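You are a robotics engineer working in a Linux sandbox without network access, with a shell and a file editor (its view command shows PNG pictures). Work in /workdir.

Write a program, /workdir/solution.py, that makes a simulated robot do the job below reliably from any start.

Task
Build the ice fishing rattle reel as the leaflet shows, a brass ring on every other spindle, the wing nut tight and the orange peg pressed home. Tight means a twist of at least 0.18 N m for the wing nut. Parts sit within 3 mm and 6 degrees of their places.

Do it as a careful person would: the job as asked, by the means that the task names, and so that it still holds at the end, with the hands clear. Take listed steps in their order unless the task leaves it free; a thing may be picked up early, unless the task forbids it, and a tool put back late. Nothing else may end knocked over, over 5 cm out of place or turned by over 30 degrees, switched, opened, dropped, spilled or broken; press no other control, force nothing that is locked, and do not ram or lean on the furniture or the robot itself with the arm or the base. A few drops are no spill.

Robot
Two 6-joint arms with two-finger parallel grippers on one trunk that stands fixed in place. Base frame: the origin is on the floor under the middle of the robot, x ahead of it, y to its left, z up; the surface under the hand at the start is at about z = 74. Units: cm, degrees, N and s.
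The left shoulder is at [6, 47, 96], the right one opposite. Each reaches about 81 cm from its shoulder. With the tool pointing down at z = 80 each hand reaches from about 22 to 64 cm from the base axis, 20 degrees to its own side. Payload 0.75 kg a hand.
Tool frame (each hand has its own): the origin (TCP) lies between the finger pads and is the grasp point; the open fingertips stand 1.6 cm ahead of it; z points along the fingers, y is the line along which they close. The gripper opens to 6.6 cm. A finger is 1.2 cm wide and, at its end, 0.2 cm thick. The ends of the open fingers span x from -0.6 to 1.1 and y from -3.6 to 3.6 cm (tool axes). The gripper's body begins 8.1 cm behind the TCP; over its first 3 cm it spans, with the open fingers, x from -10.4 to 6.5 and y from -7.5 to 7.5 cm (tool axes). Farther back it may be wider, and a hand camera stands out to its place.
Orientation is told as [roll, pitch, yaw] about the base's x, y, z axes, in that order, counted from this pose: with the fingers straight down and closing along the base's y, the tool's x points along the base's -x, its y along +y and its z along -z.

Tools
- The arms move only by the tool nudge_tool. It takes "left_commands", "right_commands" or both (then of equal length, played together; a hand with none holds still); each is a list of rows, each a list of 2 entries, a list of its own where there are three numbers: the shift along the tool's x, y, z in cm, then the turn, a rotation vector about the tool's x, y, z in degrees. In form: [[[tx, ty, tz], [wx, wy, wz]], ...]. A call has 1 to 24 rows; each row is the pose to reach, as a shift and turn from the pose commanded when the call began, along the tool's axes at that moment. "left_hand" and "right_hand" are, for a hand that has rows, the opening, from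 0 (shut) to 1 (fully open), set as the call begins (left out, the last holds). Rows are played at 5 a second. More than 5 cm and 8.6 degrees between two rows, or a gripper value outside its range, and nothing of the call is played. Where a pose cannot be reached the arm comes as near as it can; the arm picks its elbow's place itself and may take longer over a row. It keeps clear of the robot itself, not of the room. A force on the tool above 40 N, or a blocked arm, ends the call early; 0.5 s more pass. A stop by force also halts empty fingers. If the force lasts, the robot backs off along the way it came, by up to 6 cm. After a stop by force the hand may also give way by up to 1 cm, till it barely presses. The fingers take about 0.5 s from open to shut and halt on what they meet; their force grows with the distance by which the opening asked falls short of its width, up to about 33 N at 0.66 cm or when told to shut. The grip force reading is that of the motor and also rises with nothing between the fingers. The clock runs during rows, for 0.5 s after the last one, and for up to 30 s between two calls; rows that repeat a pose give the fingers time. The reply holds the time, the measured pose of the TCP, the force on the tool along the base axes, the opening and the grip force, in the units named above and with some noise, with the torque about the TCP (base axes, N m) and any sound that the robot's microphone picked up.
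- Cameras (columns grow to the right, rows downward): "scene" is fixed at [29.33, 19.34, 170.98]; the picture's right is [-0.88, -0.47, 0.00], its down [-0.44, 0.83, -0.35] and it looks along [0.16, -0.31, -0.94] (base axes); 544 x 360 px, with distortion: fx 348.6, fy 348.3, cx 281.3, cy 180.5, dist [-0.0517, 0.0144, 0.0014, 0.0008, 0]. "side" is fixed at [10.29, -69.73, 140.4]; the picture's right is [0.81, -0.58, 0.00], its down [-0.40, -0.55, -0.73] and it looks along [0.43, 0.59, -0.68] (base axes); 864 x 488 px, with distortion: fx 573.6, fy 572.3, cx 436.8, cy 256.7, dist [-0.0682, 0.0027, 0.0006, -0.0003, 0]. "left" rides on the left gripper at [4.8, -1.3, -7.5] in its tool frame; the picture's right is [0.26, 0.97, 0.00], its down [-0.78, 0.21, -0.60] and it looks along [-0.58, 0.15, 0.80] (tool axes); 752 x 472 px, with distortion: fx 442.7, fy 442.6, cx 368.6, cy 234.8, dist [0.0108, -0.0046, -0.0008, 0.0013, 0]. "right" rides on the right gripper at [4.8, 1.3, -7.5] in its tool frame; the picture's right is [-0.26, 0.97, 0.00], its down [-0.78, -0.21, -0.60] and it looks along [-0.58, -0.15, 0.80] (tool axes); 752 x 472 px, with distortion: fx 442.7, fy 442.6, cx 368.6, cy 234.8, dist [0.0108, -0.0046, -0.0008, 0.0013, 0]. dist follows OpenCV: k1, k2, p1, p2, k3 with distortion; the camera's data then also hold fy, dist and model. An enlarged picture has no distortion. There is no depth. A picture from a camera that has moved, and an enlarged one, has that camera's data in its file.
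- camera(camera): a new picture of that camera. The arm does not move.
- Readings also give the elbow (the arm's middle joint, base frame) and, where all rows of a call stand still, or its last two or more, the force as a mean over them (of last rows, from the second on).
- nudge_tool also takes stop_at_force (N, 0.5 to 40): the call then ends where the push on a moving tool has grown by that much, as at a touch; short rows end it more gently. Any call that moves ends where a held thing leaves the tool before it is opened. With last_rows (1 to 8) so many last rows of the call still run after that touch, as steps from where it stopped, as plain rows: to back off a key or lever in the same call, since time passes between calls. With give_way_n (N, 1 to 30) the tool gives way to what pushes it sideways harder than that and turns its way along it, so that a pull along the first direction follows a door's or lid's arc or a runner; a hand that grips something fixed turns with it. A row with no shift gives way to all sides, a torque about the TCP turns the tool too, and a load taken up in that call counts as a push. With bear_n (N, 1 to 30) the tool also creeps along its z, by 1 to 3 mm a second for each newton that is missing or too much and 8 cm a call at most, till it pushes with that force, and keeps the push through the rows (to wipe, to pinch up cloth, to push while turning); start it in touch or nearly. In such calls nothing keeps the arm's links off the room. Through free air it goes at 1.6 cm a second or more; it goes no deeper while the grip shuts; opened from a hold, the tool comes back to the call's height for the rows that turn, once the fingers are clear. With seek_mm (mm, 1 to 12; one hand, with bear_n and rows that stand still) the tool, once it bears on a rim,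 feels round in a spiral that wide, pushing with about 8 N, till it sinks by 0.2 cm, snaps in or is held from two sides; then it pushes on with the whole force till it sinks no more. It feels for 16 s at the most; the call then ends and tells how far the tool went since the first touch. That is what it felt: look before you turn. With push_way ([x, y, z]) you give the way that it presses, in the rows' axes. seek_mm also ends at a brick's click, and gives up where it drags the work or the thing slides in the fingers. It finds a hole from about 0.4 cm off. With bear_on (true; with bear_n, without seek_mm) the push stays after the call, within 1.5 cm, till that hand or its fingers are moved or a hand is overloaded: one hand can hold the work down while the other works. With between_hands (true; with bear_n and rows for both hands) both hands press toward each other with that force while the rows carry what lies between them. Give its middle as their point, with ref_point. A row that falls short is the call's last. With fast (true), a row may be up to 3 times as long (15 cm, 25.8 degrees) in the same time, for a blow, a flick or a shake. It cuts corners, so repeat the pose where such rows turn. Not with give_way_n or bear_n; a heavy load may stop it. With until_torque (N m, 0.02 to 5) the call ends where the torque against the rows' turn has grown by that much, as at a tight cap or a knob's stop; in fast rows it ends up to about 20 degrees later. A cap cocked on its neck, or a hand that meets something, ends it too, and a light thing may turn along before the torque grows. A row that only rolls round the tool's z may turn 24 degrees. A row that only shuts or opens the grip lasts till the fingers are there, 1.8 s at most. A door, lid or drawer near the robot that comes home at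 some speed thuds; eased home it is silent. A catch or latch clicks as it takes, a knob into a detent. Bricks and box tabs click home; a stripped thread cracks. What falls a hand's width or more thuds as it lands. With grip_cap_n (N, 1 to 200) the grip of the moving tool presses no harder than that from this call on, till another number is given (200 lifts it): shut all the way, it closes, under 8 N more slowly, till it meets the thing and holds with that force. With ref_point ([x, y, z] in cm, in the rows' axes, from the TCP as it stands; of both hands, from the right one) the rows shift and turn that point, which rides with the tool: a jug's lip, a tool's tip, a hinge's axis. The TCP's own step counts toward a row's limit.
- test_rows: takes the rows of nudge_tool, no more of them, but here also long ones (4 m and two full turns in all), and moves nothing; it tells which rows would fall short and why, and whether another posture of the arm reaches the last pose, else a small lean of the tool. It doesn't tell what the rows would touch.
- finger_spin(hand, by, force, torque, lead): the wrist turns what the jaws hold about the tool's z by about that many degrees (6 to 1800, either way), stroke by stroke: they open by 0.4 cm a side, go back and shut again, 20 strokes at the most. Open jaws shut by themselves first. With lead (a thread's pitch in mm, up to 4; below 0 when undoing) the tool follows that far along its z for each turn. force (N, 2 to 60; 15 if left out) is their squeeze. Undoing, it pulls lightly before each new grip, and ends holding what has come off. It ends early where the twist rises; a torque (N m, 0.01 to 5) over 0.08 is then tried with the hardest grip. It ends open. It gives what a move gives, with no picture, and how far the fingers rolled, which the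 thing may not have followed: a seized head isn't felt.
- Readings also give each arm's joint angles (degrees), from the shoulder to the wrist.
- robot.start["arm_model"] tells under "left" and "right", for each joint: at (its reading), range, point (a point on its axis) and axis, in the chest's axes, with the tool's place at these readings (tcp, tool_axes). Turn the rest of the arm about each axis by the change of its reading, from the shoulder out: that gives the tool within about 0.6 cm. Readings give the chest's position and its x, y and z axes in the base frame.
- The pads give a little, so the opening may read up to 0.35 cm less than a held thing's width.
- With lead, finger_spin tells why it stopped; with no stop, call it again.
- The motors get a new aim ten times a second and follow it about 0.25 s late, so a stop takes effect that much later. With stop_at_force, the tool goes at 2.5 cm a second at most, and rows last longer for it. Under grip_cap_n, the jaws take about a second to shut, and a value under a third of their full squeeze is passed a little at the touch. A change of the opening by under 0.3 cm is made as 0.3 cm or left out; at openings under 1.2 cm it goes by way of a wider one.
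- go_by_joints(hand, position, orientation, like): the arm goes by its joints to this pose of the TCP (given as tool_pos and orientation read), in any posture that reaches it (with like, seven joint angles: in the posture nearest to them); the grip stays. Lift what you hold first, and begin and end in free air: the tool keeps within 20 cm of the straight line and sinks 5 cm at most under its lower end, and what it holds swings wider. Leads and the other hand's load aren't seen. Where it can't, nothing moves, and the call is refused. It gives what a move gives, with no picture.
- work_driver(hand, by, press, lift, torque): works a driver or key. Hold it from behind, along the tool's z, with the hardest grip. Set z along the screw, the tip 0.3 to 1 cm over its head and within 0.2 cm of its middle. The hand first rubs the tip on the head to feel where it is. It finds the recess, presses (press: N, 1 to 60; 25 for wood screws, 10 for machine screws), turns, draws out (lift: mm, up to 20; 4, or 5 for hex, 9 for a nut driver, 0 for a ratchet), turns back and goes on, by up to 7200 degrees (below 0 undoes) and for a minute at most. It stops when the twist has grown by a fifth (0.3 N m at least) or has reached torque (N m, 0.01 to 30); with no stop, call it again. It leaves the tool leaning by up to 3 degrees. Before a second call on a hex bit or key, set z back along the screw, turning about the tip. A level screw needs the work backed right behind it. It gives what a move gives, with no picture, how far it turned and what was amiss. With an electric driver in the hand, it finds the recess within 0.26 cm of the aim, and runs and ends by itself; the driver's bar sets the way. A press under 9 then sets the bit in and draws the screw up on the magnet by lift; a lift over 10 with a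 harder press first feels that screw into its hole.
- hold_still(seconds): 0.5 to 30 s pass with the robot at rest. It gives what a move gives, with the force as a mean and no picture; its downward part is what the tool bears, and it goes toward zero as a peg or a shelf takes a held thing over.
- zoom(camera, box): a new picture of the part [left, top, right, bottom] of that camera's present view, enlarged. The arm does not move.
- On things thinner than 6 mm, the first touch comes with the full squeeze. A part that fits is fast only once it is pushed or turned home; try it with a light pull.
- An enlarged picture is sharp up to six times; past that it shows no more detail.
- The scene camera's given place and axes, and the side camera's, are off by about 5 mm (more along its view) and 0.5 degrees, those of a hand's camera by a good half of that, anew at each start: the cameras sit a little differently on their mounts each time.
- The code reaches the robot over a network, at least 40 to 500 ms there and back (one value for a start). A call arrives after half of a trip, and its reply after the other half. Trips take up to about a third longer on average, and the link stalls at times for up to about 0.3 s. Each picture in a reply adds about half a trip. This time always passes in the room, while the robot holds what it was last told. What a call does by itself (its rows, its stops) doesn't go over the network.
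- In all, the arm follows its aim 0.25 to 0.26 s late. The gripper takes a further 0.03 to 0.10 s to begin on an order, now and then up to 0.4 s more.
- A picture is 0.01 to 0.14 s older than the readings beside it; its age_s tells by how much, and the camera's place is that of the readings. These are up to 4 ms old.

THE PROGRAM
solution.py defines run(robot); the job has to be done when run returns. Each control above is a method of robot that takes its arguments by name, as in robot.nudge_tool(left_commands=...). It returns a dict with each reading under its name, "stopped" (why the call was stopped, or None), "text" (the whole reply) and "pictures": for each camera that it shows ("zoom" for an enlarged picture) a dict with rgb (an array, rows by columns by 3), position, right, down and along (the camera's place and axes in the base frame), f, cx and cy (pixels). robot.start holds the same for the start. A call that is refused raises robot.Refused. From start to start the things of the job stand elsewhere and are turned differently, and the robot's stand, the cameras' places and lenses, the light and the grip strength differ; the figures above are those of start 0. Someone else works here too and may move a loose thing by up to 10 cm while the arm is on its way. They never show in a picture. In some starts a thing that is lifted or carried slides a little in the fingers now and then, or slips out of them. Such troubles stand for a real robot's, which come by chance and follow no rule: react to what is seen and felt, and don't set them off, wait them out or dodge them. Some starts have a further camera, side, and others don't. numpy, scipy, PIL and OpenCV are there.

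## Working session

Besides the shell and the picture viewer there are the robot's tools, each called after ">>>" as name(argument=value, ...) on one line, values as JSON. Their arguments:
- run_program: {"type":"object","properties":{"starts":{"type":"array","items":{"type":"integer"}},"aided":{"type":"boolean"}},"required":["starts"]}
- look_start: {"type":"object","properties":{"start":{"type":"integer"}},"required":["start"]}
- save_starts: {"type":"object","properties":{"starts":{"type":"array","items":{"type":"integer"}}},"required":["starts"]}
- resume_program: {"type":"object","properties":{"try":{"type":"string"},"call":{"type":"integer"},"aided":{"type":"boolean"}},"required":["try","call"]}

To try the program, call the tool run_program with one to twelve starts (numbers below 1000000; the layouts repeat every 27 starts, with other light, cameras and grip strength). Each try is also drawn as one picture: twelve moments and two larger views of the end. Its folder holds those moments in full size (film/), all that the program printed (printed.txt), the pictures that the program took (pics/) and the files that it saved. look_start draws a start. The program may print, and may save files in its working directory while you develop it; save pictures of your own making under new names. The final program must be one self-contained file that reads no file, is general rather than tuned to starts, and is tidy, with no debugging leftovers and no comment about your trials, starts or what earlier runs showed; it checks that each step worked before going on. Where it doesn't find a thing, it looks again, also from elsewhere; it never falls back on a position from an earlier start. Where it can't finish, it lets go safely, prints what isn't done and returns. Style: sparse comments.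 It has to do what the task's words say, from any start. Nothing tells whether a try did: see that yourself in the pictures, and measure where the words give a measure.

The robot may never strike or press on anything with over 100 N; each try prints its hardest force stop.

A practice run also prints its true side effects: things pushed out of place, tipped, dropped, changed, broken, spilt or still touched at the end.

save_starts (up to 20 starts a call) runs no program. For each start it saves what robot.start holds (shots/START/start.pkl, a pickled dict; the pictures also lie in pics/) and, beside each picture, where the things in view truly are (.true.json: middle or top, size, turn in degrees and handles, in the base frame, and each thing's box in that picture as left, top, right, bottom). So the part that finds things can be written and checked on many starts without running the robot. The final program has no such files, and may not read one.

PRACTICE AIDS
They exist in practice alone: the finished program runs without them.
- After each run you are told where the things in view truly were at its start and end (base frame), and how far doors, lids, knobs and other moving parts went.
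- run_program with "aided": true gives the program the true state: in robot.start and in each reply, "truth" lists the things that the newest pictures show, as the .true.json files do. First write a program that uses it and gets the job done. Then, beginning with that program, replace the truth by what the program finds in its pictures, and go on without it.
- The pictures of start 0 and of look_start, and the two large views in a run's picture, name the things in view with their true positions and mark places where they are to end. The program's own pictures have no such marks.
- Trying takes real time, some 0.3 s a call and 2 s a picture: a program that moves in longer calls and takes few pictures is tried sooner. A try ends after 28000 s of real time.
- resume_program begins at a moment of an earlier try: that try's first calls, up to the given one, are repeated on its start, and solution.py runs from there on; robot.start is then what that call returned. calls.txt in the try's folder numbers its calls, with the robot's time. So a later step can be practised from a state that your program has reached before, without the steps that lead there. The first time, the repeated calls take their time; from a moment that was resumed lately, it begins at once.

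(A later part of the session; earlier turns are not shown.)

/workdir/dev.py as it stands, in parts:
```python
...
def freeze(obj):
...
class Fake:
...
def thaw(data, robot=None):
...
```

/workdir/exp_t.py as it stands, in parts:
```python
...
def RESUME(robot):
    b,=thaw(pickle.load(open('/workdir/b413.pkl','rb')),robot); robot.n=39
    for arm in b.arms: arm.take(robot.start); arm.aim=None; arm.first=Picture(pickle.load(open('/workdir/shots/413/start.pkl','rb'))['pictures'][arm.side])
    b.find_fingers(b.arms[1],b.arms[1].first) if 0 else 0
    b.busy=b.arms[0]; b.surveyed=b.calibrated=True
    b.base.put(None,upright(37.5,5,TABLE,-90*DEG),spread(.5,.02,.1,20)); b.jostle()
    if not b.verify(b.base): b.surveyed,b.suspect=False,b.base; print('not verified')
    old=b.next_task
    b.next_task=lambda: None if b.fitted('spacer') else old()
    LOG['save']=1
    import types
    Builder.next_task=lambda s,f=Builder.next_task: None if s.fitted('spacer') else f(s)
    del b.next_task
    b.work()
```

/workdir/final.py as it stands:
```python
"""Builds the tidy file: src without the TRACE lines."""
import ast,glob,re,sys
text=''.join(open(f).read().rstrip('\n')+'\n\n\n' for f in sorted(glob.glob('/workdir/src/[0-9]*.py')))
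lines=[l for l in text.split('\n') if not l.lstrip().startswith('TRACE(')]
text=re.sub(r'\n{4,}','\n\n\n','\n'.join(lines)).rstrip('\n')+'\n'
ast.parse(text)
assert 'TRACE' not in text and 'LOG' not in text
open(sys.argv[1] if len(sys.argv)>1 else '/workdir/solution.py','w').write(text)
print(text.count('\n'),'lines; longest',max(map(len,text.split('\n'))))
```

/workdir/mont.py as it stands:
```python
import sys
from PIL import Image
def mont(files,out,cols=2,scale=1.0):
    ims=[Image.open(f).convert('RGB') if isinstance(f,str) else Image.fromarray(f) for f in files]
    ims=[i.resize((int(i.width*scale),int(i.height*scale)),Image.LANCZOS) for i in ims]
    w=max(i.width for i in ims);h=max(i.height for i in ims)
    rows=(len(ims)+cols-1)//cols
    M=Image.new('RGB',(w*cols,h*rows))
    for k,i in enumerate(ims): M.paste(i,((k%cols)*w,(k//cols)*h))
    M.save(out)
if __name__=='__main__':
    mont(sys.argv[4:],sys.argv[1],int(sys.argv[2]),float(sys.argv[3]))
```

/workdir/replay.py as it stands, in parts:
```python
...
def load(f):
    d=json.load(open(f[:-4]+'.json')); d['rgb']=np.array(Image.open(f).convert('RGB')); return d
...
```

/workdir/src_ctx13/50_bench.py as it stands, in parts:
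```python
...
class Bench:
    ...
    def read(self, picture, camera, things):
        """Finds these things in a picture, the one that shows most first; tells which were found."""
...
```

```bash
cd /workdir && cat replay.py && cat dev.py && cat lib.py
```

```text
import sys
sys.path.insert(0,'/workdir')
from lib import *
from PIL import Image
def load(f):
    d=json.load(open(f[:-4]+'.json')); d['rgb']=np.array(Image.open(f).convert('RGB')); return d
class Replay:
    Refused=RuntimeError
    def __init__(s,run,start,k=0):
        s.start=pickle.load(open(f'/workdir/shots/{start}/start.pkl','rb'))
        fs=sorted(glob.glob(f'/workdir/runs/{run}_start{start}/pics/*.png'),key=lambda f:int(os.path.basename(f).split('_')[0]))
        s.fs=[f for f in fs if not os.path.basename(f).startswith('000')]
        s.i=[i for i,f in enumerate(s.fs) if 'scene' in f][k]
    def next(s):
        s.i+=1; return load(s.fs[s.i-1])
    def camera(s,camera): return dict(pictures={camera:s.next()})
    def zoom(s,camera,box): return dict(pictures={'zoom':s.next()})
def stock(run,start,k=0,out=None):
    r=Replay(run,start,k); b=Builder(r)
    for a in b.arms: a.q=a.joints(pose([26,52*a.sign,102],facing(20*DEG*a.sign,0)))
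    view,cam=b.overview()
    print('edge',b.edge,'leaflet',b.leaflet.place())
    b.take_stock(view,cam); b.locate_lost(view,cam,b.things)
    print([(t.name,t.place()[:2].round(1).tolist(),round(yaw_of(t.at())/DEG),bool(t.plain)) for t in b.loose()])
    draw_all(b,view,cam,out)
    return b,view,cam
if __name__=='__main__':
    LOG['verbose']=1.5; LOG['save']=0
    stock(sys.argv[1],int(sys.argv[2]),int(sys.argv[3]),f'v/st{sys.argv[2]}.jpg')
# ---- dev hooks
import pickle, time, os, sys, json, glob
np.set_printoptions(precision=2, suppress=True, linewidth=200)
LOG = {'move': [], 'seen': [], 'n': 0, 'verbose': 1.2, 'save': 1}
def draw(pic, shape, T, im=None, cover=None, col=(0, 255, 255)):
    im = pic.rgb.copy() if im is None else im
    P, D = pic.outline(shape, T, cover or Group())
    for u, v in np.round(pic.pixel(apply(T, P))).astype(int): im[v:v + 2, u:u + 2] = col
    return im
def TRACE(kind, *a, **k):
    if kind == 'from': LOG['q0'] = a[0].q
    elif kind == 'move':
        arm, q0, path, aim, way, free, stopped = a
        LOG['move'].append(dict(side=arm.side, t=arm.reply['t'], q0=q0, goal=path[-1], n=len(path), aim=aim, way=way, free=free, q=arm.q, trim=arm.trim.copy()))
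        if LOG['verbose'] > 1.5: print('   move', arm.side, arm.reply['t'], len(path), 'short', (path[-1] - arm.q) / DEG, 'miss', apply(arm.at(path[-1]), FINGERTIP) - apply(arm.at(), FINGERTIP))
    elif kind == 'sight':
        thing, pic, camera, cover, ok, found, shape = a
        cands = LOG.get('cands', [])
        share, odd, miss, parts = next((c[1:] for c in cands if found and c[0] is found[1]), (0, 0, np.zeros(6), (0, 0, 0)))
        T = found[1] if ok else inv(camera.at()) @ thing.at()
        arm = camera.parent if isinstance(camera.parent, Arm) else getattr(camera.parent, 'parent', None) if isinstance(camera, Frame) else None
        hand = isinstance(arm, Arm)
        if hand and not hasattr(pic, 'n'):
            LOG['n'] += 1; pic.n = LOG['n']; pic.im = pic.rgb.copy()
        if not ok or share < .65 or odd > 12: LOG['odd'] = True
        if LOG['verbose'] and thing.name != 'fingers' and sys._getframe(2).f_code.co_name != ('rummage' if not ok else '') and (not ok or share < .62 or odd > 15 or LOG['verbose'] > 1.2): print(f'  [{getattr(pic, "n", "-")}] {"seen" if ok else "MISS"} {thing.name} share {share:.2f}' + (f' ({parts[0]:.2f} {parts[1]}/{parts[2]})' if parts and parts[0] > share else '') + f' odd {odd:.1f}', *([miss[:3], miss[3:] / DEG] if ok else []))
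        if LOG['save'] and hand:
            draw(pic, shape, T, pic.im, cover, (0, 255, 255) if ok else (255, 0, 0))
            cv2.putText(pic.im, str(pic.n), (5, 22), 0, .7, (255, 255, 0), 2)
            cv2.imwrite(f'{LOG.get("dir", ".")}/see{pic.n:03d}.jpg', pic.im[..., ::-1], [cv2.IMWRITE_JPEG_QUALITY, 85])
        if ok and hand:
            LOG['seen'].append(dict(n=pic.n, side=arm.side, q=arm.q, name=thing.name, slot=thing.slots[0], T=T, info=found[2], held=thing.parent is arm, mount=arm.mount, miss=miss, share=share, odd=odd, parts=parts))
    elif kind == 'share': LOG['share'] = a
    elif kind == 'cand':
        LOG['cands'] = LOG.get('cands', [])[-12:] + [(a[2], a[4], a[5], a[6], LOG.get('share'))]
        if LOG['verbose'] > 2: print('     cand', a[0].name, a[4:], a[2][:3, 3])
    elif kind == 'planned':
        t, p = a
        LOG['plan'] = f'{t.name} ({t.place()[0]:.0f},{t.place()[1]:.0f}) ' + (f'{p.arm.side[0]} tilt {np.arccos(-p.hold.T[2, 2]) / DEG * np.sign(-p.hold.T[2, 0] or 1):.0f} w {p.hold.width:.1f}+{p.hold.room} hc {p.hold.cost:.1f} drop {p.drop} cost {p.cost:.1f}' if p.arm else 'NONE')
        if LOG['verbose'] > 1.3: print('PLAN', LOG['plan'])
    elif kind == 'check':
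        if LOG['save']:
            b = a[0]; n = b.robot.n
            open(f'ck_{n}.pkl', 'wb').write(freeze((n, LOG['n'], b)))
            print(f'== call {n} t {LOG.get("t", 0):.0f} pic {LOG["n"]}', a[1].__name__, *[s.name for s in b.open_slots()[:a[1].__name__ == 'mount']])
    elif kind == 'crash':
        import traceback
        if not isinstance(a[0], Trouble): print('CRASH', traceback.format_exc()[-900:])
    elif kind == 'views':
        b = a[0]; LOG['leads'] = []
        if LOG['save']:
            firsts = [m.first for m in b.arms]
            for m in b.arms: m.first = None
            open(f'views{LOG["n"] + 1:03d}.pkl', 'wb').write(freeze(a))
            for m, f in zip(b.arms, firsts): m.first = f
    elif kind == 'leads':
        LOG['leads'] = [(l.share, l.T) for l in a[1]]
        if LOG['verbose'] > 1.2:
            for l in a[1]: print('      lead %.2f %.0f' % l[:2], apply(l.T, a[0].shape.skin.mean(0)), round(lean(l.T) / DEG))
    elif kind == 'deduced':
        views, part = a; found = sorted(LOG.pop('leads', []), key=lambda l: -l[0])
        mid = lambda T: apply(T, part.shape.skin.mean(0))
        found = found[:1] + [l for l in found if np.linalg.norm(mid(l[1]) - mid(found[0][1])) > 1.5][:1]
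        LOG['n'] += 1
        print(f'  [{LOG["n"]}]', 'nothing' if part.lost() else 'FOUND' + ' lying' * bool(part.lying()) + ' lean %.0f' % (lean(part.at() @ inv(part.lie)) / DEG), part.name, *[f'{s:.2f} {mid(T)} {lean(T) / DEG:.0f}' for s, T in found])
        if LOG['save']:
            ims = []
            for pic, camera, cover, mask in views:
                im = pic.rgb.copy(); im[mask > 0] = im[mask > 0] * .75
                for (s, T), col in list(zip(found, [(255, 0, 0) if part.lost() else (0, 255, 0), (255, 0, 255)]))[::-1]: draw(pic, part.shape, inv(camera) @ T, im, cover, col)
                ims.append(im)
            im = np.hstack(ims); cv2.putText(im, str(LOG['n']), (5, 22), 0, .7, (255, 255, 0), 2)
            cv2.imwrite(f'{LOG.get("dir", ".")}/hunt{LOG["n"]:03d}.jpg', im[..., ::-1], [cv2.IMWRITE_JPEG_QUALITY, 85])
    elif kind == 'keep': LOG['kept'] = LOG['plan']
    elif kind == 'kept': LOG['plan'] = LOG.pop('kept', None)
    elif kind == 'reply':
        r = a[0].reply; heard = [l.strip() for l in r['text'].split('\n') if 'heard' in l or 'short' in l]
        LOG['t'] = r['t']
        if heard or (r['stopped'] and 'torque grew' not in r['stopped']): print('   t', r['t'], *heard, (r['stopped'] or '')[:110])
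    elif kind == 'stock':
        LOG['stock'] = LOG.get('stock', 0) + 1
        if LOG['save']:
            draw_all(*a[:3], f'over{LOG["stock"]}.jpg'); v = a[1]
            pickle.dump(dict(png=cv2.imencode('.png', v.rgb)[1], T=v.T, f=v.f, centre=v.centre), open(f'over{LOG["stock"]}.pkl', 'wb'))
        print('STOCK lost:', [t.name for t in a[0].things if t.lost()], 'located', [(t.name, t.place()) for t in a[3]])
    elif kind == 'note' and LOG['verbose'] >= k.get('level', 0):
        print(*a)
def truth(n):
    names = {}
    for f in glob.glob(f'/workdir/shots/{n}/pics/*.true.json'):
        for t in json.load(open(f))['things']: names[(t['name'], tuple(t['centre']))] = t
    return list(names.values())
def draw_all(b, pic, cam, name):
    im = pic.rgb.copy(); back = inv(cam.at())
    for t in b.things:
        if not t.lost():
            P, D = pic.outline(t.shape, back @ t.at(), Group())
            for u, v in np.round(pic.pixel(apply(back @ t.at(), P))).astype(int): im[v, u] = (0, 255, 255)
            if t.parent is None: cv2.putText(im, t.name, tuple((pic.pixel(apply(back, t.place())) + 12).astype(int).tolist()), 0, .7, (255, 255, 0), 2)
    for u, v in np.round(pic.pixel(apply(back @ b.leaflet.at(), LEAFLET.points))).astype(int):
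        if u >= 0 and v >= 0: im[v:v + 3, u:u + 3] = (255, 0, 255)
    if name: cv2.imwrite(name, im[..., ::-1])
    return im
class Counting:
    def __init__(s, robot, n=0): s.r, s.start, s.Refused, s.n = robot, robot.start, robot.Refused, n
    def __getattr__(s, name):
        f = getattr(s.r, name)
        def g(**k):
            s.n += 1
            return f(**k)
        return g
import io
def freeze(obj):
    class P(pickle.Pickler):
        def persistent_id(s, o):
            if isinstance(o, (Counting, Fake)): return ('robot', 0)
            if isinstance(o, type) and globals().get(o.__name__) is o: return ('g', o.__name__)
            if isinstance(o, Kind) and o.name in KINDS: return ('kind', o.name)
            if isinstance(o, Picture): return ('pic', cv2.imencode('.png', o.rgb)[1].tobytes(), o.f, o.centre, o.dist, o.T)
            if isinstance(o, (Lathe, Block, Group)):
                for k, v in globals().items():
                    if v is o: return ('g', k)
    f = io.BytesIO(); P(f).dump(obj)
    return f.getvalue()
class Fake:
    def __init__(s, start=None): s.start = start
def thaw(data, robot=None):
    class U(pickle.Unpickler):
        def persistent_load(s, p):
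            if p[0] == 'pic':
                T = p[5]
                return Picture(dict(rgb=cv2.imdecode(np.frombuffer(p[1], 'u1'), 1), f=p[2][0], fy=p[2][1], cx=p[3][0], cy=p[3][1], dist=p[4], position=T[:3, 3], right=T[:3, 0], down=T[:3, 1], along=T[:3, 2]))
            return (robot or Fake()) if p[0] == 'robot' else globals()[p[1]] if p[0] == 'g' else KINDS[p[1]]
    obj = U(io.BytesIO(data)).load()
    for b in obj:
        for a in getattr(b, 'arms', []) if isinstance(b, Bench) else []: a.pair = b.arms
    return obj
def checkpoint(obj, robot, name):
    open(f'ck_{name}.pkl', 'wb').write(freeze((robot.n, LOG['n'], obj)))
    print('CK', name, robot.n)
def restore(path, robot):
    robot.n, LOG['n'], obj = thaw(open(path, 'rb').read(), robot)
    return obj
plain_read = Bench.read
def read_and_keep(self, picture, camera, things):
    firsts = [a.first for a in self.arms]; replies = [a.reply for a in self.arms]
    for a in self.arms: a.first = None; a.reply = {k: v for k, v in a.reply.items() if k != 'pictures'}
    data = freeze((self, picture, camera, things)) if LOG['save'] else None
    for a, f, r in zip(self.arms, firsts, replies): a.first, a.reply = f, r
    LOG['odd'] = False
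    out = plain_read(self, picture, camera, things)
    if data and (LOG['odd'] or LOG['save'] > 1): open(f'pre{picture.n:03d}.pkl', 'wb').write(data)
    return out
Bench.read = read_and_keep
import glob,os,pickle,sys
sys.path.insert(0,'/workdir')
for _f in sorted(glob.glob('/workdir/src/[0-9]*.py'))+['/workdir/dev.py']: exec(compile(open(_f).read(),_f,'exec'))
from mont import mont
LOG['dir']='/workdir/v/see';os.makedirs(LOG['dir'],exist_ok=True)
def rect(pic,T,xr,yr,z=0,S=40,grid=1,plane='xy',gamma=1):
    a,b=np.meshgrid(np.arange(xr[0],xr[1],1/S),np.arange(yr[1],yr[0],-1/S))
    P=np.stack([a,b,a*0+z] if plane=='xy' else [a,a*0+z,b] if plane=='xz' else [a*0+z,a,b],-1)
    im=sample(pic.rgb,pic.pixel(apply(T,P)));im=(255*(im/255.)**gamma).astype('u1')
    for x in np.arange(np.ceil(xr[0]/grid)*grid,xr[1],grid):
        for y in np.arange(np.ceil(yr[0]/grid)*grid,yr[1],grid):
            cv2.circle(im,(int(round((x-xr[0])*S)),int(round((yr[1]-y)*S))),3 if abs(x)+abs(y)<1e-6 else 1,(0,255,255) if abs(x*y)>1e-6 else (255,0,255),-1)
    return im
def mkpic(s):
    T=s['T'];return Picture(dict(rgb=s['rgb'],f=s['f'][0],fy=s['f'][1],cx=s['centre'][0],cy=s['centre'][1],position=T[:3,3],right=T[:3,0],down=T[:3,1],along=T[:3,2]))
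```

```bash
cd /workdir && diff -r src_ctx13 src
```

```text
diff -r src_ctx13/25_parts.py src/25_parts.py
29a30
> LETTERING = np.array(section((7.3, 12.35), (-.38, .38), 2))
diff -r src_ctx13/30_vision.py src/30_vision.py
100,101c100,101
<         Gives the pose, the information that the edges hold about it, and the share of the outline that was met;
<         that share is cut where only the round parts were met, and not those that tell the turn.
---
>         Gives the pose, the information that the edges hold about it, the share of the outline that was met, and how
>         many of the points met tell the turn; the share is cut where only the round parts were met.
109c109
<                     return T, np.zeros((6, 6)), 0.
---
>                     return T, np.zeros((6, 6)), 0., 0
128c128,129
<         return T, info, min(met.sum() / (len(P) + 8), (met[telling].sum() + 4) / (telling.sum() + 4) + .2)
---
>         told = met[telling].sum()
>         return T, info, min(met.sum() / (len(P) + 8), (told + 4) / (telling.sum() + 4) + .2), told
diff -r src_ctx13/35_filter.py src/35_filter.py
159,160c159,162
<     best = 0., None
<     for k, start in picture.search(shape, [guess[2] for guess in guesses], cover, reach)[:4]:
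---
>     starts = picture.search(shape, [guess[2] for guess in guesses], cover, reach)
>     likeliest = min(range(len(starts)), key=lambda n: guesses[starts[n][0]][1], default=0)
>     best = 0., 0., None
>     for k, start in starts[:4] + starts[likeliest:likeliest + (likeliest > 3)]:
163c165
<         seen, info, share = picture.fit(shape, start, T, S, cover)
---
>         seen, info, share, told = picture.fit(shape, start, T, S, cover)
168,169c170,172
<         if score > best[0]:
<             best = score, (belief.x, seen, info)
---
>         rank = score + .005 * min(told, 20)  # a turn that would hide all that tells it fits too easily
>         if score > 0 and rank > best[0]:
>             best = rank, score, (belief.x, seen, info)
171c174
<     return best
---
>     return best[1:]
diff -r src_ctx13/55_survey.py src/55_survey.py
90c90
<     slope = np.median(cv2.dilate(slope, np.ones((7, 1))), axis=1)
---
>     slope = np.percentile(cv2.dilate(slope, np.ones((7, 1))), 30, axis=1)
diff -r src_ctx13/75_hunt.py src/75_hunt.py
56a57
>         mask |= silhouette(picture, apply(inv(T) @ self.base.at(), LETTERING))
diff -r src_ctx13/80_job.py src/80_job.py
112a113,130
>     def verify(self, thing):
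>         return super().verify(thing) or thing is self.base and not self.settled and self.find_propped()
> 
>     def propped(self):
>         return lean(self.base.at()) > 3.5 * DEG
> 
>     def find_propped(self):
>         """Looks whether the reel arm has come to rest with its tail or its side on something."""
>         T = upright(*self.base.place()[:2], TABLE, yaw_of(self.base.at()))
>         middle = apply(T, [5, 0, 3])
>         for turn in (0, .9, -.9):
>             self.base.put(None, T @ pose(.5 * UP, ry(-5 * DEG)), spread(.8, .5, 4, 10))
>             if self.inspect(self.nearest_arm(middle), middle, 28, [self.base], turn)[0] and self.propped():
>                 TRACE('note', '  PROPPED', self.base.place(), round(lean(self.base.at()) / DEG, 1))
>                 return True
>         self.base.put(None, T, spread(.6, .02, .1, 10))
>         return False
> 
224c242
<         self.settled, self.audited = True, False
---
>         self.settled, self.audited = not self.propped(), False
```

```bash
cd /workdir && cat > refreeze.py <<'E'
from replay import *
import lib
b,=thaw(pickle.load(open('b413.pkl','rb')))
f=Fake()
b.robot=f
for a in b.arms: a.robot=f
pickle.dump(freeze((b,)),open('b413b.pkl','wb'))
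print([ (k,type(v).__name__) for k,v in vars(b).items()])
E
python refreeze.py && sed -i 's/b413.pkl/b413b.pkl/' exp_t.py && python - <<'E'
import sys,os
os.chdir('/tmp')
for _f in sorted(__import__('glob').glob('/workdir/src/[0-9]*.py'))+['/workdir/dev.py']: exec(compile(open(_f).read(),_f,'exec'))
b,=thaw(pickle.load(open('/workdir/b413b.pkl','rb')),Fake())
print('thawed ok',b)
E
./mk.sh exp_t.py; cat src/80_job.py
```

```text
[('robot', 'Fake'), ('belief', 'Filter'), ('arms', 'list'), ('things', 'list'), ('scene', 'Frame'), ('leaflet', 'Seat'), ('edge', 'float64'), ('cage', 'NoneType'), ('parts', 'dict'), ('holders', 'list'), ('base', 'Thing'), ('rack', 'Thing'), ('tray', 'Thing'), ('busy', 'NoneType'), ('helper', 'NoneType'), ('tried', 'list'), ('far_camera', 'Frame'), ('slots', 'list'), ('suspect', 'NoneType'), ('surveyed', 'bool'), ('calibrated', 'bool'), ('settled', 'bool'), ('audited', 'bool'), ('tight', 'bool'), ('home', 'bool')]
thawed ok <__main__.Builder object at 0x7ff18a658d70>
ok
# ---------------------------------------------------------------- the job

THREAD_START, NUT_SEAT, PITCH = 12.85, 12.1, .125
TIGHT, FIRM = .18, .35  # N m: the twist that is asked for, and the reading that is aimed at

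# The leaflet's steps; the seats are on the reel arm or on its first disc, the cage.
Step = collections.namedtuple('Step', 'name on_cage seats entry drops')
STEPS = [Step('spacer', False, [at_height(2)], 11, [0, 1, 2, 3]),
         Step('disc', False, [at_height(3.2)], 9.8, [.1, .6, 1.2]),
         Step('sleeve', False, [at_height(5.6)], 7.4, [.1, 1, 2]),
         Step('spindle', True, [pose(hole + .1 * UP) for hole in HOLES], .9, [0]),
         Step('ring', True, [pose(hole + UP) for hole in HOLES[::2]], 4.6, [.3, 1, 2, 3]),
         Step('disc', True, [at_height(5.6)], 4.2, [0]),
         Step('washer', False, [at_height(11.2)], 1.8, [.7]),
         Step('collar', False, [at_height(11.6)], 1.4, [.7]),
         Step('wing nut', False, [at_height(THREAD_START)], .15, [0]),
         Step('peg', False, [pose((TAIL, 0, .6))], 1.4, [0])]


class Slot:
    def __init__(self, step, T):
        self.step, self.name, self.T, self.part = step, step.name, T, None


class Keeper(Hunter):
    """Keeps track of what is on the reel, and of the room around it."""

    def __init__(self, robot):
        super().__init__(robot)
        self.slots = [Slot(step, T) for step in STEPS for T in step.seats]
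        self.suspect = None
        self.surveyed = self.calibrated = self.settled = self.audited = False

    def fitted(self, *names):
        return [slot.part for slot in self.slots if slot.part and (slot.name in names or not names)]

    def riders(self, thing):
        return self.fitted('spindle') if thing is self.cage else []

    def spare(self):
        """The parts that are in sight and not fitted."""
        return [t for t in self.things if t not in self.fitted() + self.holders and not t.lost()]

    def open_slots(self):
        """Those of the first step that is not done."""
        empty = [slot for slot in self.slots if not slot.part]
        return [slot for slot in empty if slot.step is empty[0].step]

    def seat(self, slot):
        return Seat(self.cage if slot.step.on_cage else self.base, slot.T)

    def seated(self, part, slot):
        T = inv(self.seat(slot).at()) @ part.at()
        return np.linalg.norm(T[:2, 3]) < .35 and T[2, 3] < (1.25 if part.name == 'peg' else .22) and lean(T) < 5 * DEG

    def fill(self, slot, part):
        slot.part = part
        self.cage = self.cage or (part if part.name == 'disc' else None)

    def vacate(self, part):
        for slot in self.slots:
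            slot.part = None if slot.part is part else slot.part

    def seats_for(self, part):
        """The free seats on which a lost part may be."""
        seats = [self.seat(slot) for slot in self.open_slots() if slot.name == part.name]
        if part.name == 'ring' and self.cage:
            seats = [Seat(self.cage, pose(hole + UP)) for hole in HOLES]
        if part.name == 'wing nut' and seats:
            seats += [Seat(self.base, at_height(NUT_SEAT + z)) for z in (.4, 0)]
        seats += [part.home] * bool(part.home)
        if part.name == 'spindle':
            leans = [pose(R=expm(a * DEG * heading(k * 2 * np.pi / n)))
                     for a, n in ((9, 6), (17, 12)) for k in range(n)]
            seats += [Seat(seat.parent, seat.T @ at_height(.5) @ T @ at_height(-.4)) for seat in seats for T in leans]
        taken = [t.place() for t in self.parts[part.name]]
        return [seat for seat in seats if np.linalg.norm(seat.place() - taken, axis=1).min() > 1]

    def survey(self):
        """Empties the hand and finds out where everything is."""
        self.let_go()
        self.use(None)
        before = {t: t.at() for t in self.things}
        overview = self.overview()
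        doubtful = self.take_stock(*overview)
        suspect = self.suspect
        if suspect and suspect not in doubtful and np.linalg.norm(suspect.place() - before[suspect][:3, 3]) < 1:
            doubtful.append(suspect)
        refuted = self.spot(*overview, self.things)
        for thing in doubtful:
            if not thing.lost() and not self.verify(thing) and not self.may_be_hidden(thing):
                thing.lose()
                self.vacate(thing)
                refuted.append(thing)
        for _ in range(2):
            refuted = refuted and self.spot(*overview, refuted)
        self.comb(self.holders)
        if self.base.lost():
            raise Trouble('the reel arm is not to be seen')
        if np.abs(offset(before[self.base], self.base.at()) * [1, 1, 0, 0, 0, 10]).max() > 1.5:
            self.settled = False
        if self.cage:
            self.cage.loosen(spread(0, 0, .1, 6))
        for part in self.loose():
            if part.lost() and part.last is not None and part not in self.holders:
                self.hunt(part, self.seats_for(part))
        self.comb(self.things)
        for part, slot in itertools.product(self.spare(), self.open_slots()):
            if part.name == slot.name and self.base in part.hosts() and self.seated(part, slot):
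                self.fill(slot, part)
        self.surveyed, self.audited, self.suspect = True, False, None

    def verify(self, thing):
        return super().verify(thing) or thing is self.base and not self.settled and self.find_propped()

    def propped(self):
        return lean(self.base.at()) > 3.5 * DEG

    def find_propped(self):
        """Looks whether the reel arm has come to rest with its tail or its side on something."""
        T = upright(*self.base.place()[:2], TABLE, yaw_of(self.base.at()))
        middle = apply(T, [5, 0, 3])
        for turn in (0, .9, -.9):
            self.base.put(None, T @ pose(.5 * UP, ry(-5 * DEG)), spread(.8, .5, 4, 10))
            if self.inspect(self.nearest_arm(middle), middle, 28, [self.base], turn)[0] and self.propped():
                TRACE('note', '  PROPPED', self.base.place(), round(lean(self.base.at()) / DEG, 1))
                return True
        self.base.put(None, T, spread(.6, .02, .1, 10))
        return False

    def may_be_hidden(self, thing):
        """A fallen disc may lie on a holder."""
        return thing in self.holders and any(t.lost() or t in self.spare() and t.raised() for t in self.parts['disc'])

    def calibrate(self):
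        """Each arm looks at the reel arm from two sides, which tells how its joints err."""
        for arm in sorted(self.arms, key=lambda arm: arm is self.nearest_arm(self.base.place())):
            for turn, tilt in ((.8, 0), (-.8, 25)):
                if not self.inspect(arm, apply(self.base.at(), [4, 0, 4]), 28, [self.base], turn, tilt * DEG)[0]:
                    raise Trouble('the reel arm is not where it was', self.base)
        self.calibrated = True

    def audit(self):
        """Makes sure, while the cage is open, that every spindle and ring is still in its place."""
        slots = [slot for slot in self.slots if slot.part and slot.name in ('spindle', 'ring')]
        doubts = dict.fromkeys(slots if len(self.fitted('disc')) == 1 else [], 0)
        arm = self.nearest_arm(self.base.place())
        for turn, tilt in ((0, 15), (1.1, 20), (-1.1, 20), (0, -10)):
            if not doubts:
                break
            for slot in doubts:
                slot.part.loosen(spread(.02, .08, 1.5, 0))
            things = [self.cage] + [slot.part for slot in doubts]
            found = self.inspect(arm, self.cage.place() + 3 * UP, 24, things, turn, tilt * DEG)
            for slot, seen in zip(list(doubts), found[1:]):
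                doubts[slot] += seen or self.shown(arm.first, arm.camera, slot.part) > 1.5
                if seen and self.seated(slot.part, slot):
                    del doubts[slot]
            TRACE('note', '  audit', [(s.name, n) for s, n in doubts.items()], level=1)
        for slot, count in doubts.items():
            if count > 1:
                part, slot.part = slot.part, None
                if self.seated(part, slot):
                    part.lose()
                raise Trouble(f'a {part.name} has left its place')
        self.audited = True

    def strays(self):
        """Loose parts that have come to rest on the reel."""
        return [t for t in self.spare() if t.parent is None and t.raised()
                and gap_to(t, self.whole(self.base), self.base.at()) < .8]

    def clear(self):
        """Takes a fallen part off the reel, and before it any spindle that keeps the fingers from it."""
        stray = max(self.strays(), key=lambda t: t.place()[2] + 9 * (t.name == 'disc'))
        near = sorted(self.fitted('spindle'), key=lambda t: gap_to(t, stray.shape, stray.at()))
        self.audited = False
        for part in [stray] + near[:3 * (len(self.fitted('disc')) == 1)]:
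            try:
                if self.shift(part, self.base.at()):
                    return
            finally:
                if self.base not in part.hosts():
                    self.vacate(part)
        raise Trouble(f'the fallen {stray.name} cannot be reached', stray)

    def outlook(self, part, site):
        """Gives the cost of using a part from where a double of it lies, once the reel stands at the site."""
        scene = dict(but=[part, self.base, *self.fitted()], more=[(FINISHED, site)])
        if part.name == 'peg':
            return prospects(self, part, Target(site @ STEPS[-1].seats[0], entry=STEPS[-1].entry), **scene)
        return functools.partial(easiest_pick, self, **scene)

    def choose_site(self):
        """Where to build the reel: what cannot be moved stays within reach, and an arm can bring the peg."""
        spare, peg = [t for t in self.spare() if self.base not in t.hosts()], self.parts['peg'][0]
        stuck = functools.cache(lambda t: t.parent is not None or easiest_pick(self, t, spare) == np.inf)
        movable = [t for t in spare if not stuck(t)]
        but = [self.base, *self.fitted(), *spare]
        ease = functools.cache(lambda t, *arms: easiest_pick(self, t, but, arms=arms or None))
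        best, tried = (np.inf, self.base.at()), []
        for cost, site in sites(self):
            if cost + 1 > best[0] or len(tried) > 80:
                break
            if any(np.linalg.norm(offset(site, other) * [1, 1, 0, 0, 0, 9]) < 2 for other in tried):
                continue
            tried.append(site)
            more = [(FINISHED, site)]
            if peg in spare:
                puts = easiest_puts(self, peg, Target(site @ STEPS[-1].seats[0], entry=STEPS[-1].entry), but, more)
                cost += min(put + min(ease(peg, arm) / 2, DETOUR) for arm, put in puts.items())
            for t in spare:
                if cost < best[0] and stuck(t) and ease(t) < np.inf and gaps(t.place(), FINISHED, site) < 16:
                    cost += .8 * over(easiest_pick(self, t, but, more), ease(t))
            target = Target(site, period=2 * np.pi)
            if cost < best[0] and (self.stands_at(site) or plan(self, self.base, target, movable).arm):
                best = cost, site
        TRACE('note', 'SITE', best[1][:2, 3], round(yaw_of(best[1]) / DEG), 'from', self.base.place()[:2], round(yaw_of(self.base.at()) / DEG), 'cost %.1f' % best[0], 'tried', len(tried))
        return best[1], movable

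    def stands_at(self, site):
        return np.abs(offset(site, self.base.at())).max() < .05

    def settle_reel(self):
        site, movable = self.choose_site()
        stays = self.stands_at(site)
        for part in movable:
            gap = gap_to(part, FINISHED, site)
            if gap < 12:
                outlook, bearable = self.outlook(part, site), 3 + DETOUR * (part.name == 'peg')
                if gap < 1.2 and not stays or outlook(part) > easiest_pick(self, part) + bearable:
                    self.shift(part, site, lambda double: min(outlook(double), 30))
        if not stays:
            way = plan(self, self.base, Target(site, period=2 * np.pi))
            others = [apply(t.at(), t.shape.skin) for t in self.things if self.base not in t.hosts()]
            if not way.arm or gaps(np.vstack(others), BOARD, site).min() < .6:
                raise Trouble('the reel arm cannot be moved')
            self.carry_reel(site, way)
            self.jostle()
            if not self.verify(self.base):
                raise Trouble('the reel arm is not where it was put', self.base)
        self.settled, self.audited = not self.propped(), False


class Builder(Keeper):
    def __init__(self, robot):
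        super().__init__(robot)
        self.tight = self.home = False

    def next_task(self):
        for due, task in ((not self.surveyed, self.survey), (not self.calibrated, self.calibrate),
                          (self.strays(), self.clear), (self.wedged(), self.straighten),
                          (not self.settled and not self.tight, self.settle_reel), (not self.audited, self.audit),
                          (self.fitted('wing nut') and not self.tight, self.screw_down),
                          (self.open_slots(), self.mount), (not self.home, self.push_home)):
            if due:
                return task

    def undone(self):
        left = collections.Counter(slot.name for slot in self.slots if not slot.part)
        return ([f'{name} ({count} to fit)' for name, count in left.items()]
                + ['tightening the wing nut'] * (not self.tight) + ['pressing the peg home'] * (not self.home))

    def build(self):
        for arm in self.arms:
            self.find_fingers(arm, arm.first)
            self.park(arm)
        self.work()

    def work(self):
        best, patience = -1, 0
        while task := self.next_task():
            if len(self.fitted()) + self.tight > best:
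                best, patience = len(self.fitted()) + self.tight, 30
            if patience <= 0:
                raise Trouble('too many attempts have failed')
            patience -= 1
            try:
                TRACE('check', self, task)
                task()
            except Trouble as trouble:
                print(f'{trouble}; looking again')
                self.surveyed, self.suspect = False, trouble.suspect or self.suspect
                for arm in self.arms:
                    self.belief.loosen(arm.slots, arm.DOUBT * .1)
        self.use(None)

    def marks(self, slot):
        """The things by which a seat is found."""
        discs, spindles, place = self.fitted('disc'), self.fitted('spindle'), self.seat(slot).place()
        return {'ring': discs + [t for t in spindles if np.linalg.norm((t.place() - place)[:2]) < 1],
                'disc': discs + [self.base] + spindles, 'peg': [self.base]}.get(slot.name, discs[-1:] + [self.base])

    def choose(self):
        """The plan, the part, its slot and the target to go on with."""
        slots = self.open_slots()
        step, parts = slots[0].step, [t for t in self.spare() if t.name == slots[0].name]
        if not parts:
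            raise Trouble(f'no {step.name} is to be seen')
        arm = self.nearest_arm(parts[0].place())
        axle = self.base.place()
        parts.sort(key=lambda t: np.linalg.norm(t.place() - (arm.shoulder if t.parent is self.rack else axle)))
        slots.sort(key=lambda slot: -np.linalg.norm(self.seat(slot).place() - arm.shoulder))
        ways = [(part, part.lie @ flip, slot) for part in parts[:3] for slot in slots[:2]
                for flip in part.shape.flips[:1 + part.lying()]]
        best = None
        for part, part.lie, slot in ways:
            target = Target(self.seat(slot).at(), STANDING, part.period if step.on_cage else 0, step.entry, step.drops)
            way = plan(self, part, target)
            if not best or way.cost < best[0].cost:
                best = way, part, slot, target, part.lie
                TRACE('keep')
            if way.cost < 3:
                break
        TRACE('kept')
        way, part, slot, target, part.lie = best
        return way, part, slot, target

    def mount(self):
        """Puts the next part on."""
        way, part, slot, target = self.choose()
        if way.cost > DETOUR and self.shift(part, self.base.at(), prospects(self, part, target), way.cost - 2):
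            return
        if not way.arm:
            self.settled = False
            raise Trouble(f'there is no way to put the {part.name} on', part)
        arm, step, marks = way.arm, slot.step, self.marks(slot)
        seat = Seat(self.seat(slot).parent, slot.T @ pose(R=rz(way.turn)))
        TRACE('note', 'MOUNT', LOG['plan'], level=1)
        self.use(arm)
        shoulder = arm.shoulder * [1, -1, 1]
        if part.name == 'disc' and np.linalg.norm(part.place() - shoulder) > np.linalg.norm(seat.place() - shoulder):
            self.post(seat.place() + step.entry * UP)
        self.pick(part, way)
        if part.name == 'wing nut':
            self.start_nut(arm, seat, marks)
        else:
            self.enter(arm, seat, step.entry, min(step.entry - way.drop + .05, .85), marks)
        if part.name == 'peg':
            self.press(arm, 14)
        elif step.entry - way.drop > 1:
            self.slide_down(arm, seat, step, way.drop)
        self.leave(arm, slot, seat)

    def wedged(self):
        """Spindles that stand askew in a hole of the cage, each with that hole's slot."""
        return [(part, slot) for part in self.spare() for slot in self.open_slots()
                if part.name == slot.name == 'spindle' and part.parent is self.cage
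                and np.linalg.norm(part.place() - self.seat(slot).place()) < .8]

    def straighten(self):
        """Stands a wedged spindle up and lowers it; pulled at, it would take the disc along."""
        part, slot = self.wedged()[0]
        seat = Seat(self.cage, slot.T @ pose(R=rz(yaw_of(part.local()))))
        way, height = plan(self, part, Target(seat.at(), period=2 * np.pi)), offset(seat.at(), part.at())[2]
        if not way.arm:
            raise Trouble('the wedged spindle cannot be reached', part)
        self.pick(part, way, lift=0)
        self.lower(way.arm, seat, height, .3, free=False)
        self.lower(way.arm, seat, -.05, .3, free=False)
        self.leave(way.arm, slot, seat)

    def leave(self, arm, slot, seat):
        """Lets the held part go on its seat, and sees that it is down."""
        part = arm.load
        self.release(arm, seat.parent, seat.T, spread(.04, .3, 1.5, 3 if part.period else 0))
        self.jostle()
        self.dismiss()
        height = self.confirm(arm, part, slot)
        self.fill(slot, part)
        self.home = part.name == 'peg' and arm.snapped and height < .25
        self.audited = all(slot.name != 'disc' for slot in self.open_slots())

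    def slide_down(self, arm, seat, step, height):
        """Lowers a part that has entered; the second disc is rocked if it does not take the spindles at once."""
        if step.entry - height > 2.5:
            self.lower(arm, seat, height + 1.4, .8, free=False)
        for turn in (0, 4, -4, 0):
            short = self.lower(arm, Seat(seat, pose(R=rz(turn * DEG))), height, .4, free=False)[2]
            if short < .4 or not (step.name == 'disc' and step.on_cage):
                return
        raise Trouble('the disc does not go onto the spindles')

    def confirm(self, arm, part, slot):
        """Sees that the part is down on its seat, and gives how high over it."""
        seat, seen = self.seat(slot), False
        for turn, tilt in ((0, 20), (.9, 30), (-.9, 30)):
            if self.inspect(arm, seat.place() + UP, 20, [part, *self.marks(slot)], turn, tilt * DEG)[0]:
                height = offset(seat.at(), part.at())[2]
                TRACE('note', '  seated', part.name, offset(seat.at(), part.at())[:3], round(lean(inv(seat.at()) @ part.at()) / DEG, 1), level=1)
                seen = height > -.25
                if seen and self.seated(part, slot):
                    return height
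                part.loosen(spread(.03, .2, 1.5, 0))
        if not seen:
            part.lose()
            self.vacate(part)
        raise Trouble(f'the {part.name} is not down on its seat', part)

    def start_nut(self, arm, seat, marks):
        """Sets the nut on the axle's tip so lightly that the thread takes it."""
        correction = np.zeros(3)
        for _ in range(5):
            self.hover(arm, seat, .15, marks)
            bias = self.line_up(arm, seat, .7)
            self.lower(arm, seat, -.2, .3, bias + correction, free=False)
            self.jostle()
            self.look_in_hand(arm, marks)
            miss = arm.load.place() - seat.place()
            TRACE('note', '  nut start', miss, level=1)
            if miss[2] < .15 and np.linalg.norm(miss[:2]) < (.17 if miss[2] < .04 else .1):
                seat.T = upright(0, 0, THREAD_START, yaw_of(inv(self.base.at()) @ arm.load.at()))
                return
            correction -= .6 * miss.clip(-.2, .2)
            self.lower(arm, seat, 1.6, .5, free=False)
        raise Trouble('the wing nut did not take the thread')

    def press(self, arm, most):
        """Pushes down, harder and harder, till something snaps home."""
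        arm.snapped, q = False, arm.aimed()
        for force in np.arange(3, most + 1, 1.5):
            stopped = arm.play([q + arm.springs(-force * UP)] * 3)
            TRACE('note', '  press', force, arm.reply[arm.side + '_wrist_force'][2], arm.snapped, level=1)
            if stopped or arm.snapped:
                break
        if not stopped:
            arm.play([q + arm.springs(-force / 2 * UP)] * 2)

    def push_home(self):
        """Presses on the peg's head with the shut fingers."""
        slot = self.slots[-1]
        peg, head = slot.part, apply(slot.part.at(), PEG.high * UP)
        arm = self.nearest_arm(head)
        around, radial = Obstacles(self, head, [peg]), bearing(head - arm.shoulder)
        attitudes = [(facing(radial + a, t), abs(np.sin(t))) for t in TILTS for a in np.arange(-6, 7) * SPIN]
        pushes = [pose(head + .5 * slant * UP - R @ FINGERTIP, R) for R, slant in attitudes]
        best = min(pushes, key=lambda T: strain(arm, T, aloft(T)) + around.cost(T, 0) + 9 * (1 + T[2, 2]))
        push = inv(peg.at()) @ best
        self.use(arm)
        self.travel(arm, backed(peg.at() @ push, 5), opening=FULL_OPENING / 2)
        if not self.see(arm, peg, self.base)[0]:
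            raise Trouble('the peg is not where it was', peg)
        T = peg.at() @ push
        arm.glide(shifted(T, 1.2 * UP), .8, opening=0)
        arm.glide(shifted(T, -.2 * UP), .4, free=False)
        self.press(arm, 30)
        arm.glide(shifted(T, 3 * UP), .8, free=False)
        peg.loosen(spread(.02, .4, 1, 0))
        self.jostle()
        self.home = self.confirm(arm, peg, slot) < .25

    def watch_nut(self, arm, nut):
        """Gives the nut's height on the axle."""
        disc = self.fitted('disc')[-1]
        self.base.loosen(spread(.25, 0, 0, 2))
        self.cage.loosen(spread(0, 0, .1, 10))
        nut.loosen(spread(.02, .12, 1, 10))
        if not (np.linalg.norm(arm.tip() - nut.place()) < 3 and all(self.see(arm, nut, disc))):
            if not any(all(self.inspect(arm, nut.place(), 18, [nut, disc], turn)) for turn in (0, .9)):
                nut.loosen(spread(0, .2, 0, 60))
                raise Trouble('the wing nut is not where it was', nut)
        TRACE('note', '  nut at', nut.local()[:3, 3], 'base', self.base.place()[:2], level=1)
        return nut.local()[2, 3]

    def grip_nut(self, arm, nut, bias, force, ahead=0.):
        """Takes the nut from above between its wings and leans on it, so that the reel cannot turn along."""
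        goal = apply(self.base.at(), (nut.local()[2, 3] + .58) * UP)
        for _ in range(5):
            q = arm.joints(pose(goal + bias + 1.6 * UP, facing(yaw_of(nut.at()) - ahead, 0)))
            q[5] = wrap(q[5] + 75 * DEG, np.pi) - 75 * DEG
            above = shifted(arm.at(q), UP)
            if np.linalg.norm(arm.tip() - goal) > 2.5:
                self.travel(arm, shifted(above, 2 * UP), opening=5.6)
            high = arm.joints(above)
            arm.follow([np.r_[high[:5], arm.q[5]], high] + arm.line(above, arm.at(q), .4), opening=5.6)
            miss = apply(arm.at(), 1.6 * UP) - goal
            bias -= .5 * miss
            TRACE('note', '    land', miss, level=1.2)
            if abs(miss[2]) < .17 and np.linalg.norm(miss[:2]) < .3:
                break
        q, push = arm.aimed(), arm.springs(-force * UP)
        arm.play([q] * 4 + [q + push / 2, q + push], 0)
        if not 1.25 < arm.width < 1.95:
            nut.loosen(spread(0, .2, 0, 60))
            raise Trouble('the fingers did not close on the wing nut', nut)
        return push

    def end_stroke(self, arm, nut, push, turn, doubt):
        """Takes the weight off the nut, which has gone on by about this turn."""
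        height = max(NUT_SEAT, nut.local()[2, 3] - PITCH * turn / (2 * np.pi))
        nut.put(self.base, upright(0, 0, height, yaw_of(nut.local()) - turn), spread(.02, .1, 1, doubt))
        if arm.aim is not None:
            arm.play([arm.aimed() - push / 2, arm.aimed() - push])

    def run_down(self, arm, nut, bias):
        """Turns the nut in long strokes till, near its seat, it goes hard or sinks no more."""
        hard, height = False, np.inf
        for stroke in range(30):
            if stroke % 3 == 0 or hard:
                arm.grip(5.6, rows=2)
                before, height = height, self.watch_nut(arm, nut)
                if height < NUT_SEAT + .25 and (hard or height > before - .08):
                    return
            push, start = self.grip_nut(arm, nut, bias, 8), arm.q[5]
            hard = bool(arm.roll(100 * DEG - start, 12 * DEG, until_torque=.14))
            TRACE('note', '  stroke', stroke, round((arm.q[5] - start) / DEG), arm.width, 'z %.2f' % arm.tip()[2], hard, level=1.2)
            self.end_stroke(arm, nut, push, arm.q[5] - start - 10 * DEG * hard, 20 if hard else 6)
        raise Trouble('the wing nut does not run down')

    def tighten(self, arm, nut, bias, force):
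        """One short stroke in small steps; gives the twist that the wrist read at its end.

        The push grows with the twist, since fingers that do not yet bear on the wings slide down under it.
        The stroke ends before they sink onto the collar, as their push there would ease the nut.
        """
        push, start, twists = self.grip_nut(arm, nut, bias, force / 2, 22 * DEG), arm.q[5], [0., 0.]
        floor = apply(self.base.at(), (NUT_SEAT + .08) * UP)[2]
        for _ in range(10):
            more = arm.springs(-force * np.clip(max(twists) / .22, .5, 1) * UP) - push
            push = push + more
            if arm.roll((5 if twists[-1] < .26 else 3) * DEG, 2.5 * DEG, more):
                break
            twists.append(arm.reply[arm.side + '_ft_torque'][2])
            TRACE('note', '    turn %.0f z %.2f w %.2f' % ((arm.q[5] - start) / DEG, arm.tip()[2] - floor, arm.width), twists[-1], level=1.2)
            if min(twists[-2:]) > FIRM or twists[-1] > FIRM + .15 or arm.tip()[2] < floor:
                break
        turn = arm.q[5] - start
        arm.roll(-2 * DEG, 2 * DEG)
        self.end_stroke(arm, nut, push, turn - 8 * DEG, 12)
        arm.grip(5.6, rows=2)
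        return max(min(twists[-2:]), twists[-1] - .15)

    def screw_down(self):
        nut = self.fitted('wing nut')[0]
        arm, bias, force = self.nearest_arm(nut.place()), np.zeros(3), 11
        if np.linalg.norm((nut.place() - arm.shoulder)[:2]) > 57.5:
            raise Trouble('the reel stands too far away for turning the nut')
        self.use(arm)
        self.run_down(arm, nut, bias)
        for _ in range(12):
            before = yaw_of(self.cage.at())
            twist = self.tighten(arm, nut, bias, force)
            down = self.watch_nut(arm, nut) < NUT_SEAT + .2
            dragged = wrap(before - yaw_of(self.cage.at())) > 7 * DEG
            TRACE('note', '  tight?', 'twist %.2f' % twist, 'cage', round(wrap(before - yaw_of(self.cage.at())) / DEG), 'nut', round(yaw_of(inv(self.cage.at()) @ nut.at()) / DEG), 'force', force, level=1)
            if down and twist > (TIGHT + .1 if dragged else FIRM):
                self.tight = True
                return self.find_tail()
            force = min(force + 3 * dragged, 17)
        raise Trouble('the wing nut did not come tight')

    def find_tail(self):
        """The reel may have turned along with the nut."""
        for thing in (self.base, self.cage, *self.fitted('wing nut')):
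            thing.loosen(spread(0, 0, 0, 20))
        for turn in (.6, -.6):
            tail = apply(self.base.at(), [11, 0, 2])
            if not self.inspect(self.nearest_arm(tail), tail, 28, [self.base], turn, 0)[0]:
                raise Trouble('the reel has turned', self.base)
            TRACE('note', '  tail', round(yaw_of(self.base.at()) / DEG, 1), round(self.belief.P[self.base.slots[5], self.base.slots[5]] ** .5 / DEG, 2), level=1)
```

>>> resume_program(try="078_start413", call=38)

```text
start 413: the program ran to its end; ended at 184 s after 39 calls; force stops 0; side effects: none; picture: runs/081_start413/film.png
truly, at the start (base frame, cm): reel arm middle [40.2, 5.5, 80.5], turned -90.0 degrees; nylon spacer middle [26.8, 12.4, 74.6], turned -106.0 degrees; reel disc middle [35.9, 27.8, 75.2], turned -69.0 degrees; reel disc middle [53.5, 19.4, 75.2], turned 88.0 degrees; hub sleeve middle [26.0, -3.9, 75.6], turned 133.0 degrees; cage spindle middle [49.8, -19.3, 78.5], turned -104.0 degrees; cage spindle middle [54.1, -20.4, 78.5], turned -104.0 degrees; cage spindle middle [48.8, -23.2, 78.5], turned -104.0 degrees; cage spindle middle [53.1, -24.3, 78.5], turned -104.0 degrees; cage spindle middle [47.8, -27.1, 78.5], turned -104.0 degrees; cage spindle middle [52.1, -28.2, 78.5], turned -104.0 degrees; rattle ring middle [41.3, -31.9, 74.6], turned -149.0 degrees; rattle ring middle [59.0, -4.9, 74.6], turned 168.0 degrees; rattle ring middle [36.1, -33.7, 74.6], turned 115.0 degrees; drag washer middle [30.4, -10.0, 76.2], turned -94.0 degrees; steel collar middle [30.1, -14.5, 76.2], turned -94.0 degrees
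truly, at the end (base frame, cm): reel arm middle [36.3, -0.7, 80.5], turned -81.0 degrees; nylon spacer middle [35.4, 5.1, 76.6], turned -82.0 degrees; reel disc middle [35.9, 27.8, 75.2], turned -69.0 degrees; reel disc middle [53.5, 19.4, 75.2], turned 88.0 degrees; hub sleeve middle [26.0, -3.9, 75.6], turned 133.0 degrees; cage spindle middle [49.8, -19.3, 78.5], turned -104.0 degrees; cage spindle middle [54.1, -20.4, 78.5], turned -104.0 degrees; cage spindle middle [48.8, -23.2, 78.5], turned -104.0 degrees; cage spindle middle [53.1, -24.3, 78.5], turned -104.0 degrees; cage spindle middle [47.8, -27.1, 78.5], turned -104.0 degrees; cage spindle middle [52.1, -28.2, 78.5], turned -104.0 degrees; rattle ring middle [41.3, -31.9, 74.6], turned -149.0 degrees; rattle ring middle [59.0, -4.9, 74.6], turned 168.0 degrees; rattle ring middle [36.1, -33.7, 74.6], turned 115.0 degrees; drag washer middle [30.3, -10.5, 76.2], turned -94.0 degrees; steel collar middle [30.1, -14.5, 76.2], turned -94.0 degrees
  t 184 calls 78 pics 10
```

```bash
cd /workdir && cat lg.sh && cat runs/081_start413/log.txt | cut -c1-170 | head -80; ls runs/081_start413
```

```text
#!/bin/bash
# lg.sh run start [from] [lines] [width]
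grep -v "^  lower\|^  land\|^    land\|gripped\|stroke\|MISS spindle share 0.[0-3]\|== call.* audit" runs/$1_start$2/log.txt | sed -n "/${3:-.}/,\$p" | head -${4:-60} | cut -c1-${5:-150}
  [1] MISS reel arm share 0.39 odd 0.8
  [1] MISS reel arm share 0.38 odd 1.3
  [2] MISS reel arm share 0.28 odd 1.6
  [2] MISS reel arm share 0.31 odd 2.0
  PROPPED [37.33  4.24 74.43] 6.6
== call 46 t 106 pic 3 settle_reel
SITE [35.55  5.  ] -81 from [37.33  4.24] -111 cost 3.3 tried 3
  land [ 0.04  0.13 -0.13]
  gripped reel arm 0.7 [ 0.17 -0.01  0.11]
  reel lifted: lean 5.1 True
  reel in hand: lift 6.4 lean 0.6 [35.41  5.18 80.11] -81
  reel in hand: lift 6.4 lean 0.6 [35.41  5.18 80.11] -81
== call 61 t 142 pic 7 audit
== call 61 t 142 pic 7 mount spacer
MOUNT spacer (27,13) l tilt 35 w 2.2+1.4 hc 0.2 drop 1 cost 1.8
  land [-0.07  0.06  0.1 ]
  gripped spacer 2.02 [ 0.07 -0.06 -0.1 ]
  doubt spacer 0.069 [np.True_]
  lower 11.50 [-0.13 -0.08  0.02]
  lower 10.15 [0.02 0.02 0.04]
  enter spacer 0 0.04
  lower 2.40 [-0.06  0.1   0.13]
  lower 1.00 [0.05 0.04 0.04]
  seated spacer [ 0.   -0.03  0.04] 0.6
LOG.pkl
calls.txt
ck_46.pkl
ck_61.pkl
film
film.png
log.txt
pics
pre001.pkl
pre002.pkl
printed.txt
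see001.jpg
see002.jpg
see003.jpg
see004.jpg
see005.jpg
see006.jpg
see007.jpg
see008.jpg
see009.jpg
see010.jpg
solution.py
```

```bash
cd /workdir && cp -r src src_ctx14 && python final.py && python lint.py solution.py; cp solution.py sol_082.py; for d in runs/078_start*; do echo $d $(stat -c %y $d/solution.py | cut -c12-19) $(stat -c %y $(ls -tr $d/pics/* | head -1) | cut -c12-19) $(stat -c %y $d/film.png | cut -c12-19); done; nproc
```

```text
2550 lines; longest 120
unused global run
unused local hides 232 {'eye'}
unused local edges 235 {'eye'}
unused local riders 975 {'thing'}
unused local hides 1841 {'eye'}
[]
runs/078_start407 04:36:26 00:00:00 00:00:00
runs/078_start408 04:36:27 00:00:00 00:00:00
runs/078_start409 04:36:28 00:00:00 00:00:00
runs/078_start410 04:36:05 00:00:00 00:00:00
runs/078_start411 04:36:26 00:00:00 00:00:00
runs/078_start412 04:36:04 00:00:00 00:00:00
runs/078_start413 04:36:47 00:00:00 00:00:00
runs/078_start414 04:36:50 00:00:00 00:00:00
runs/078_start415 04:36:05 00:00:00 00:00:00
runs/078_start416 04:36:05 00:00:00 00:00:00
runs/078_start417 04:36:49 00:00:00 00:00:00
runs/078_start418 04:36:49 00:00:00 00:00:00
2
```

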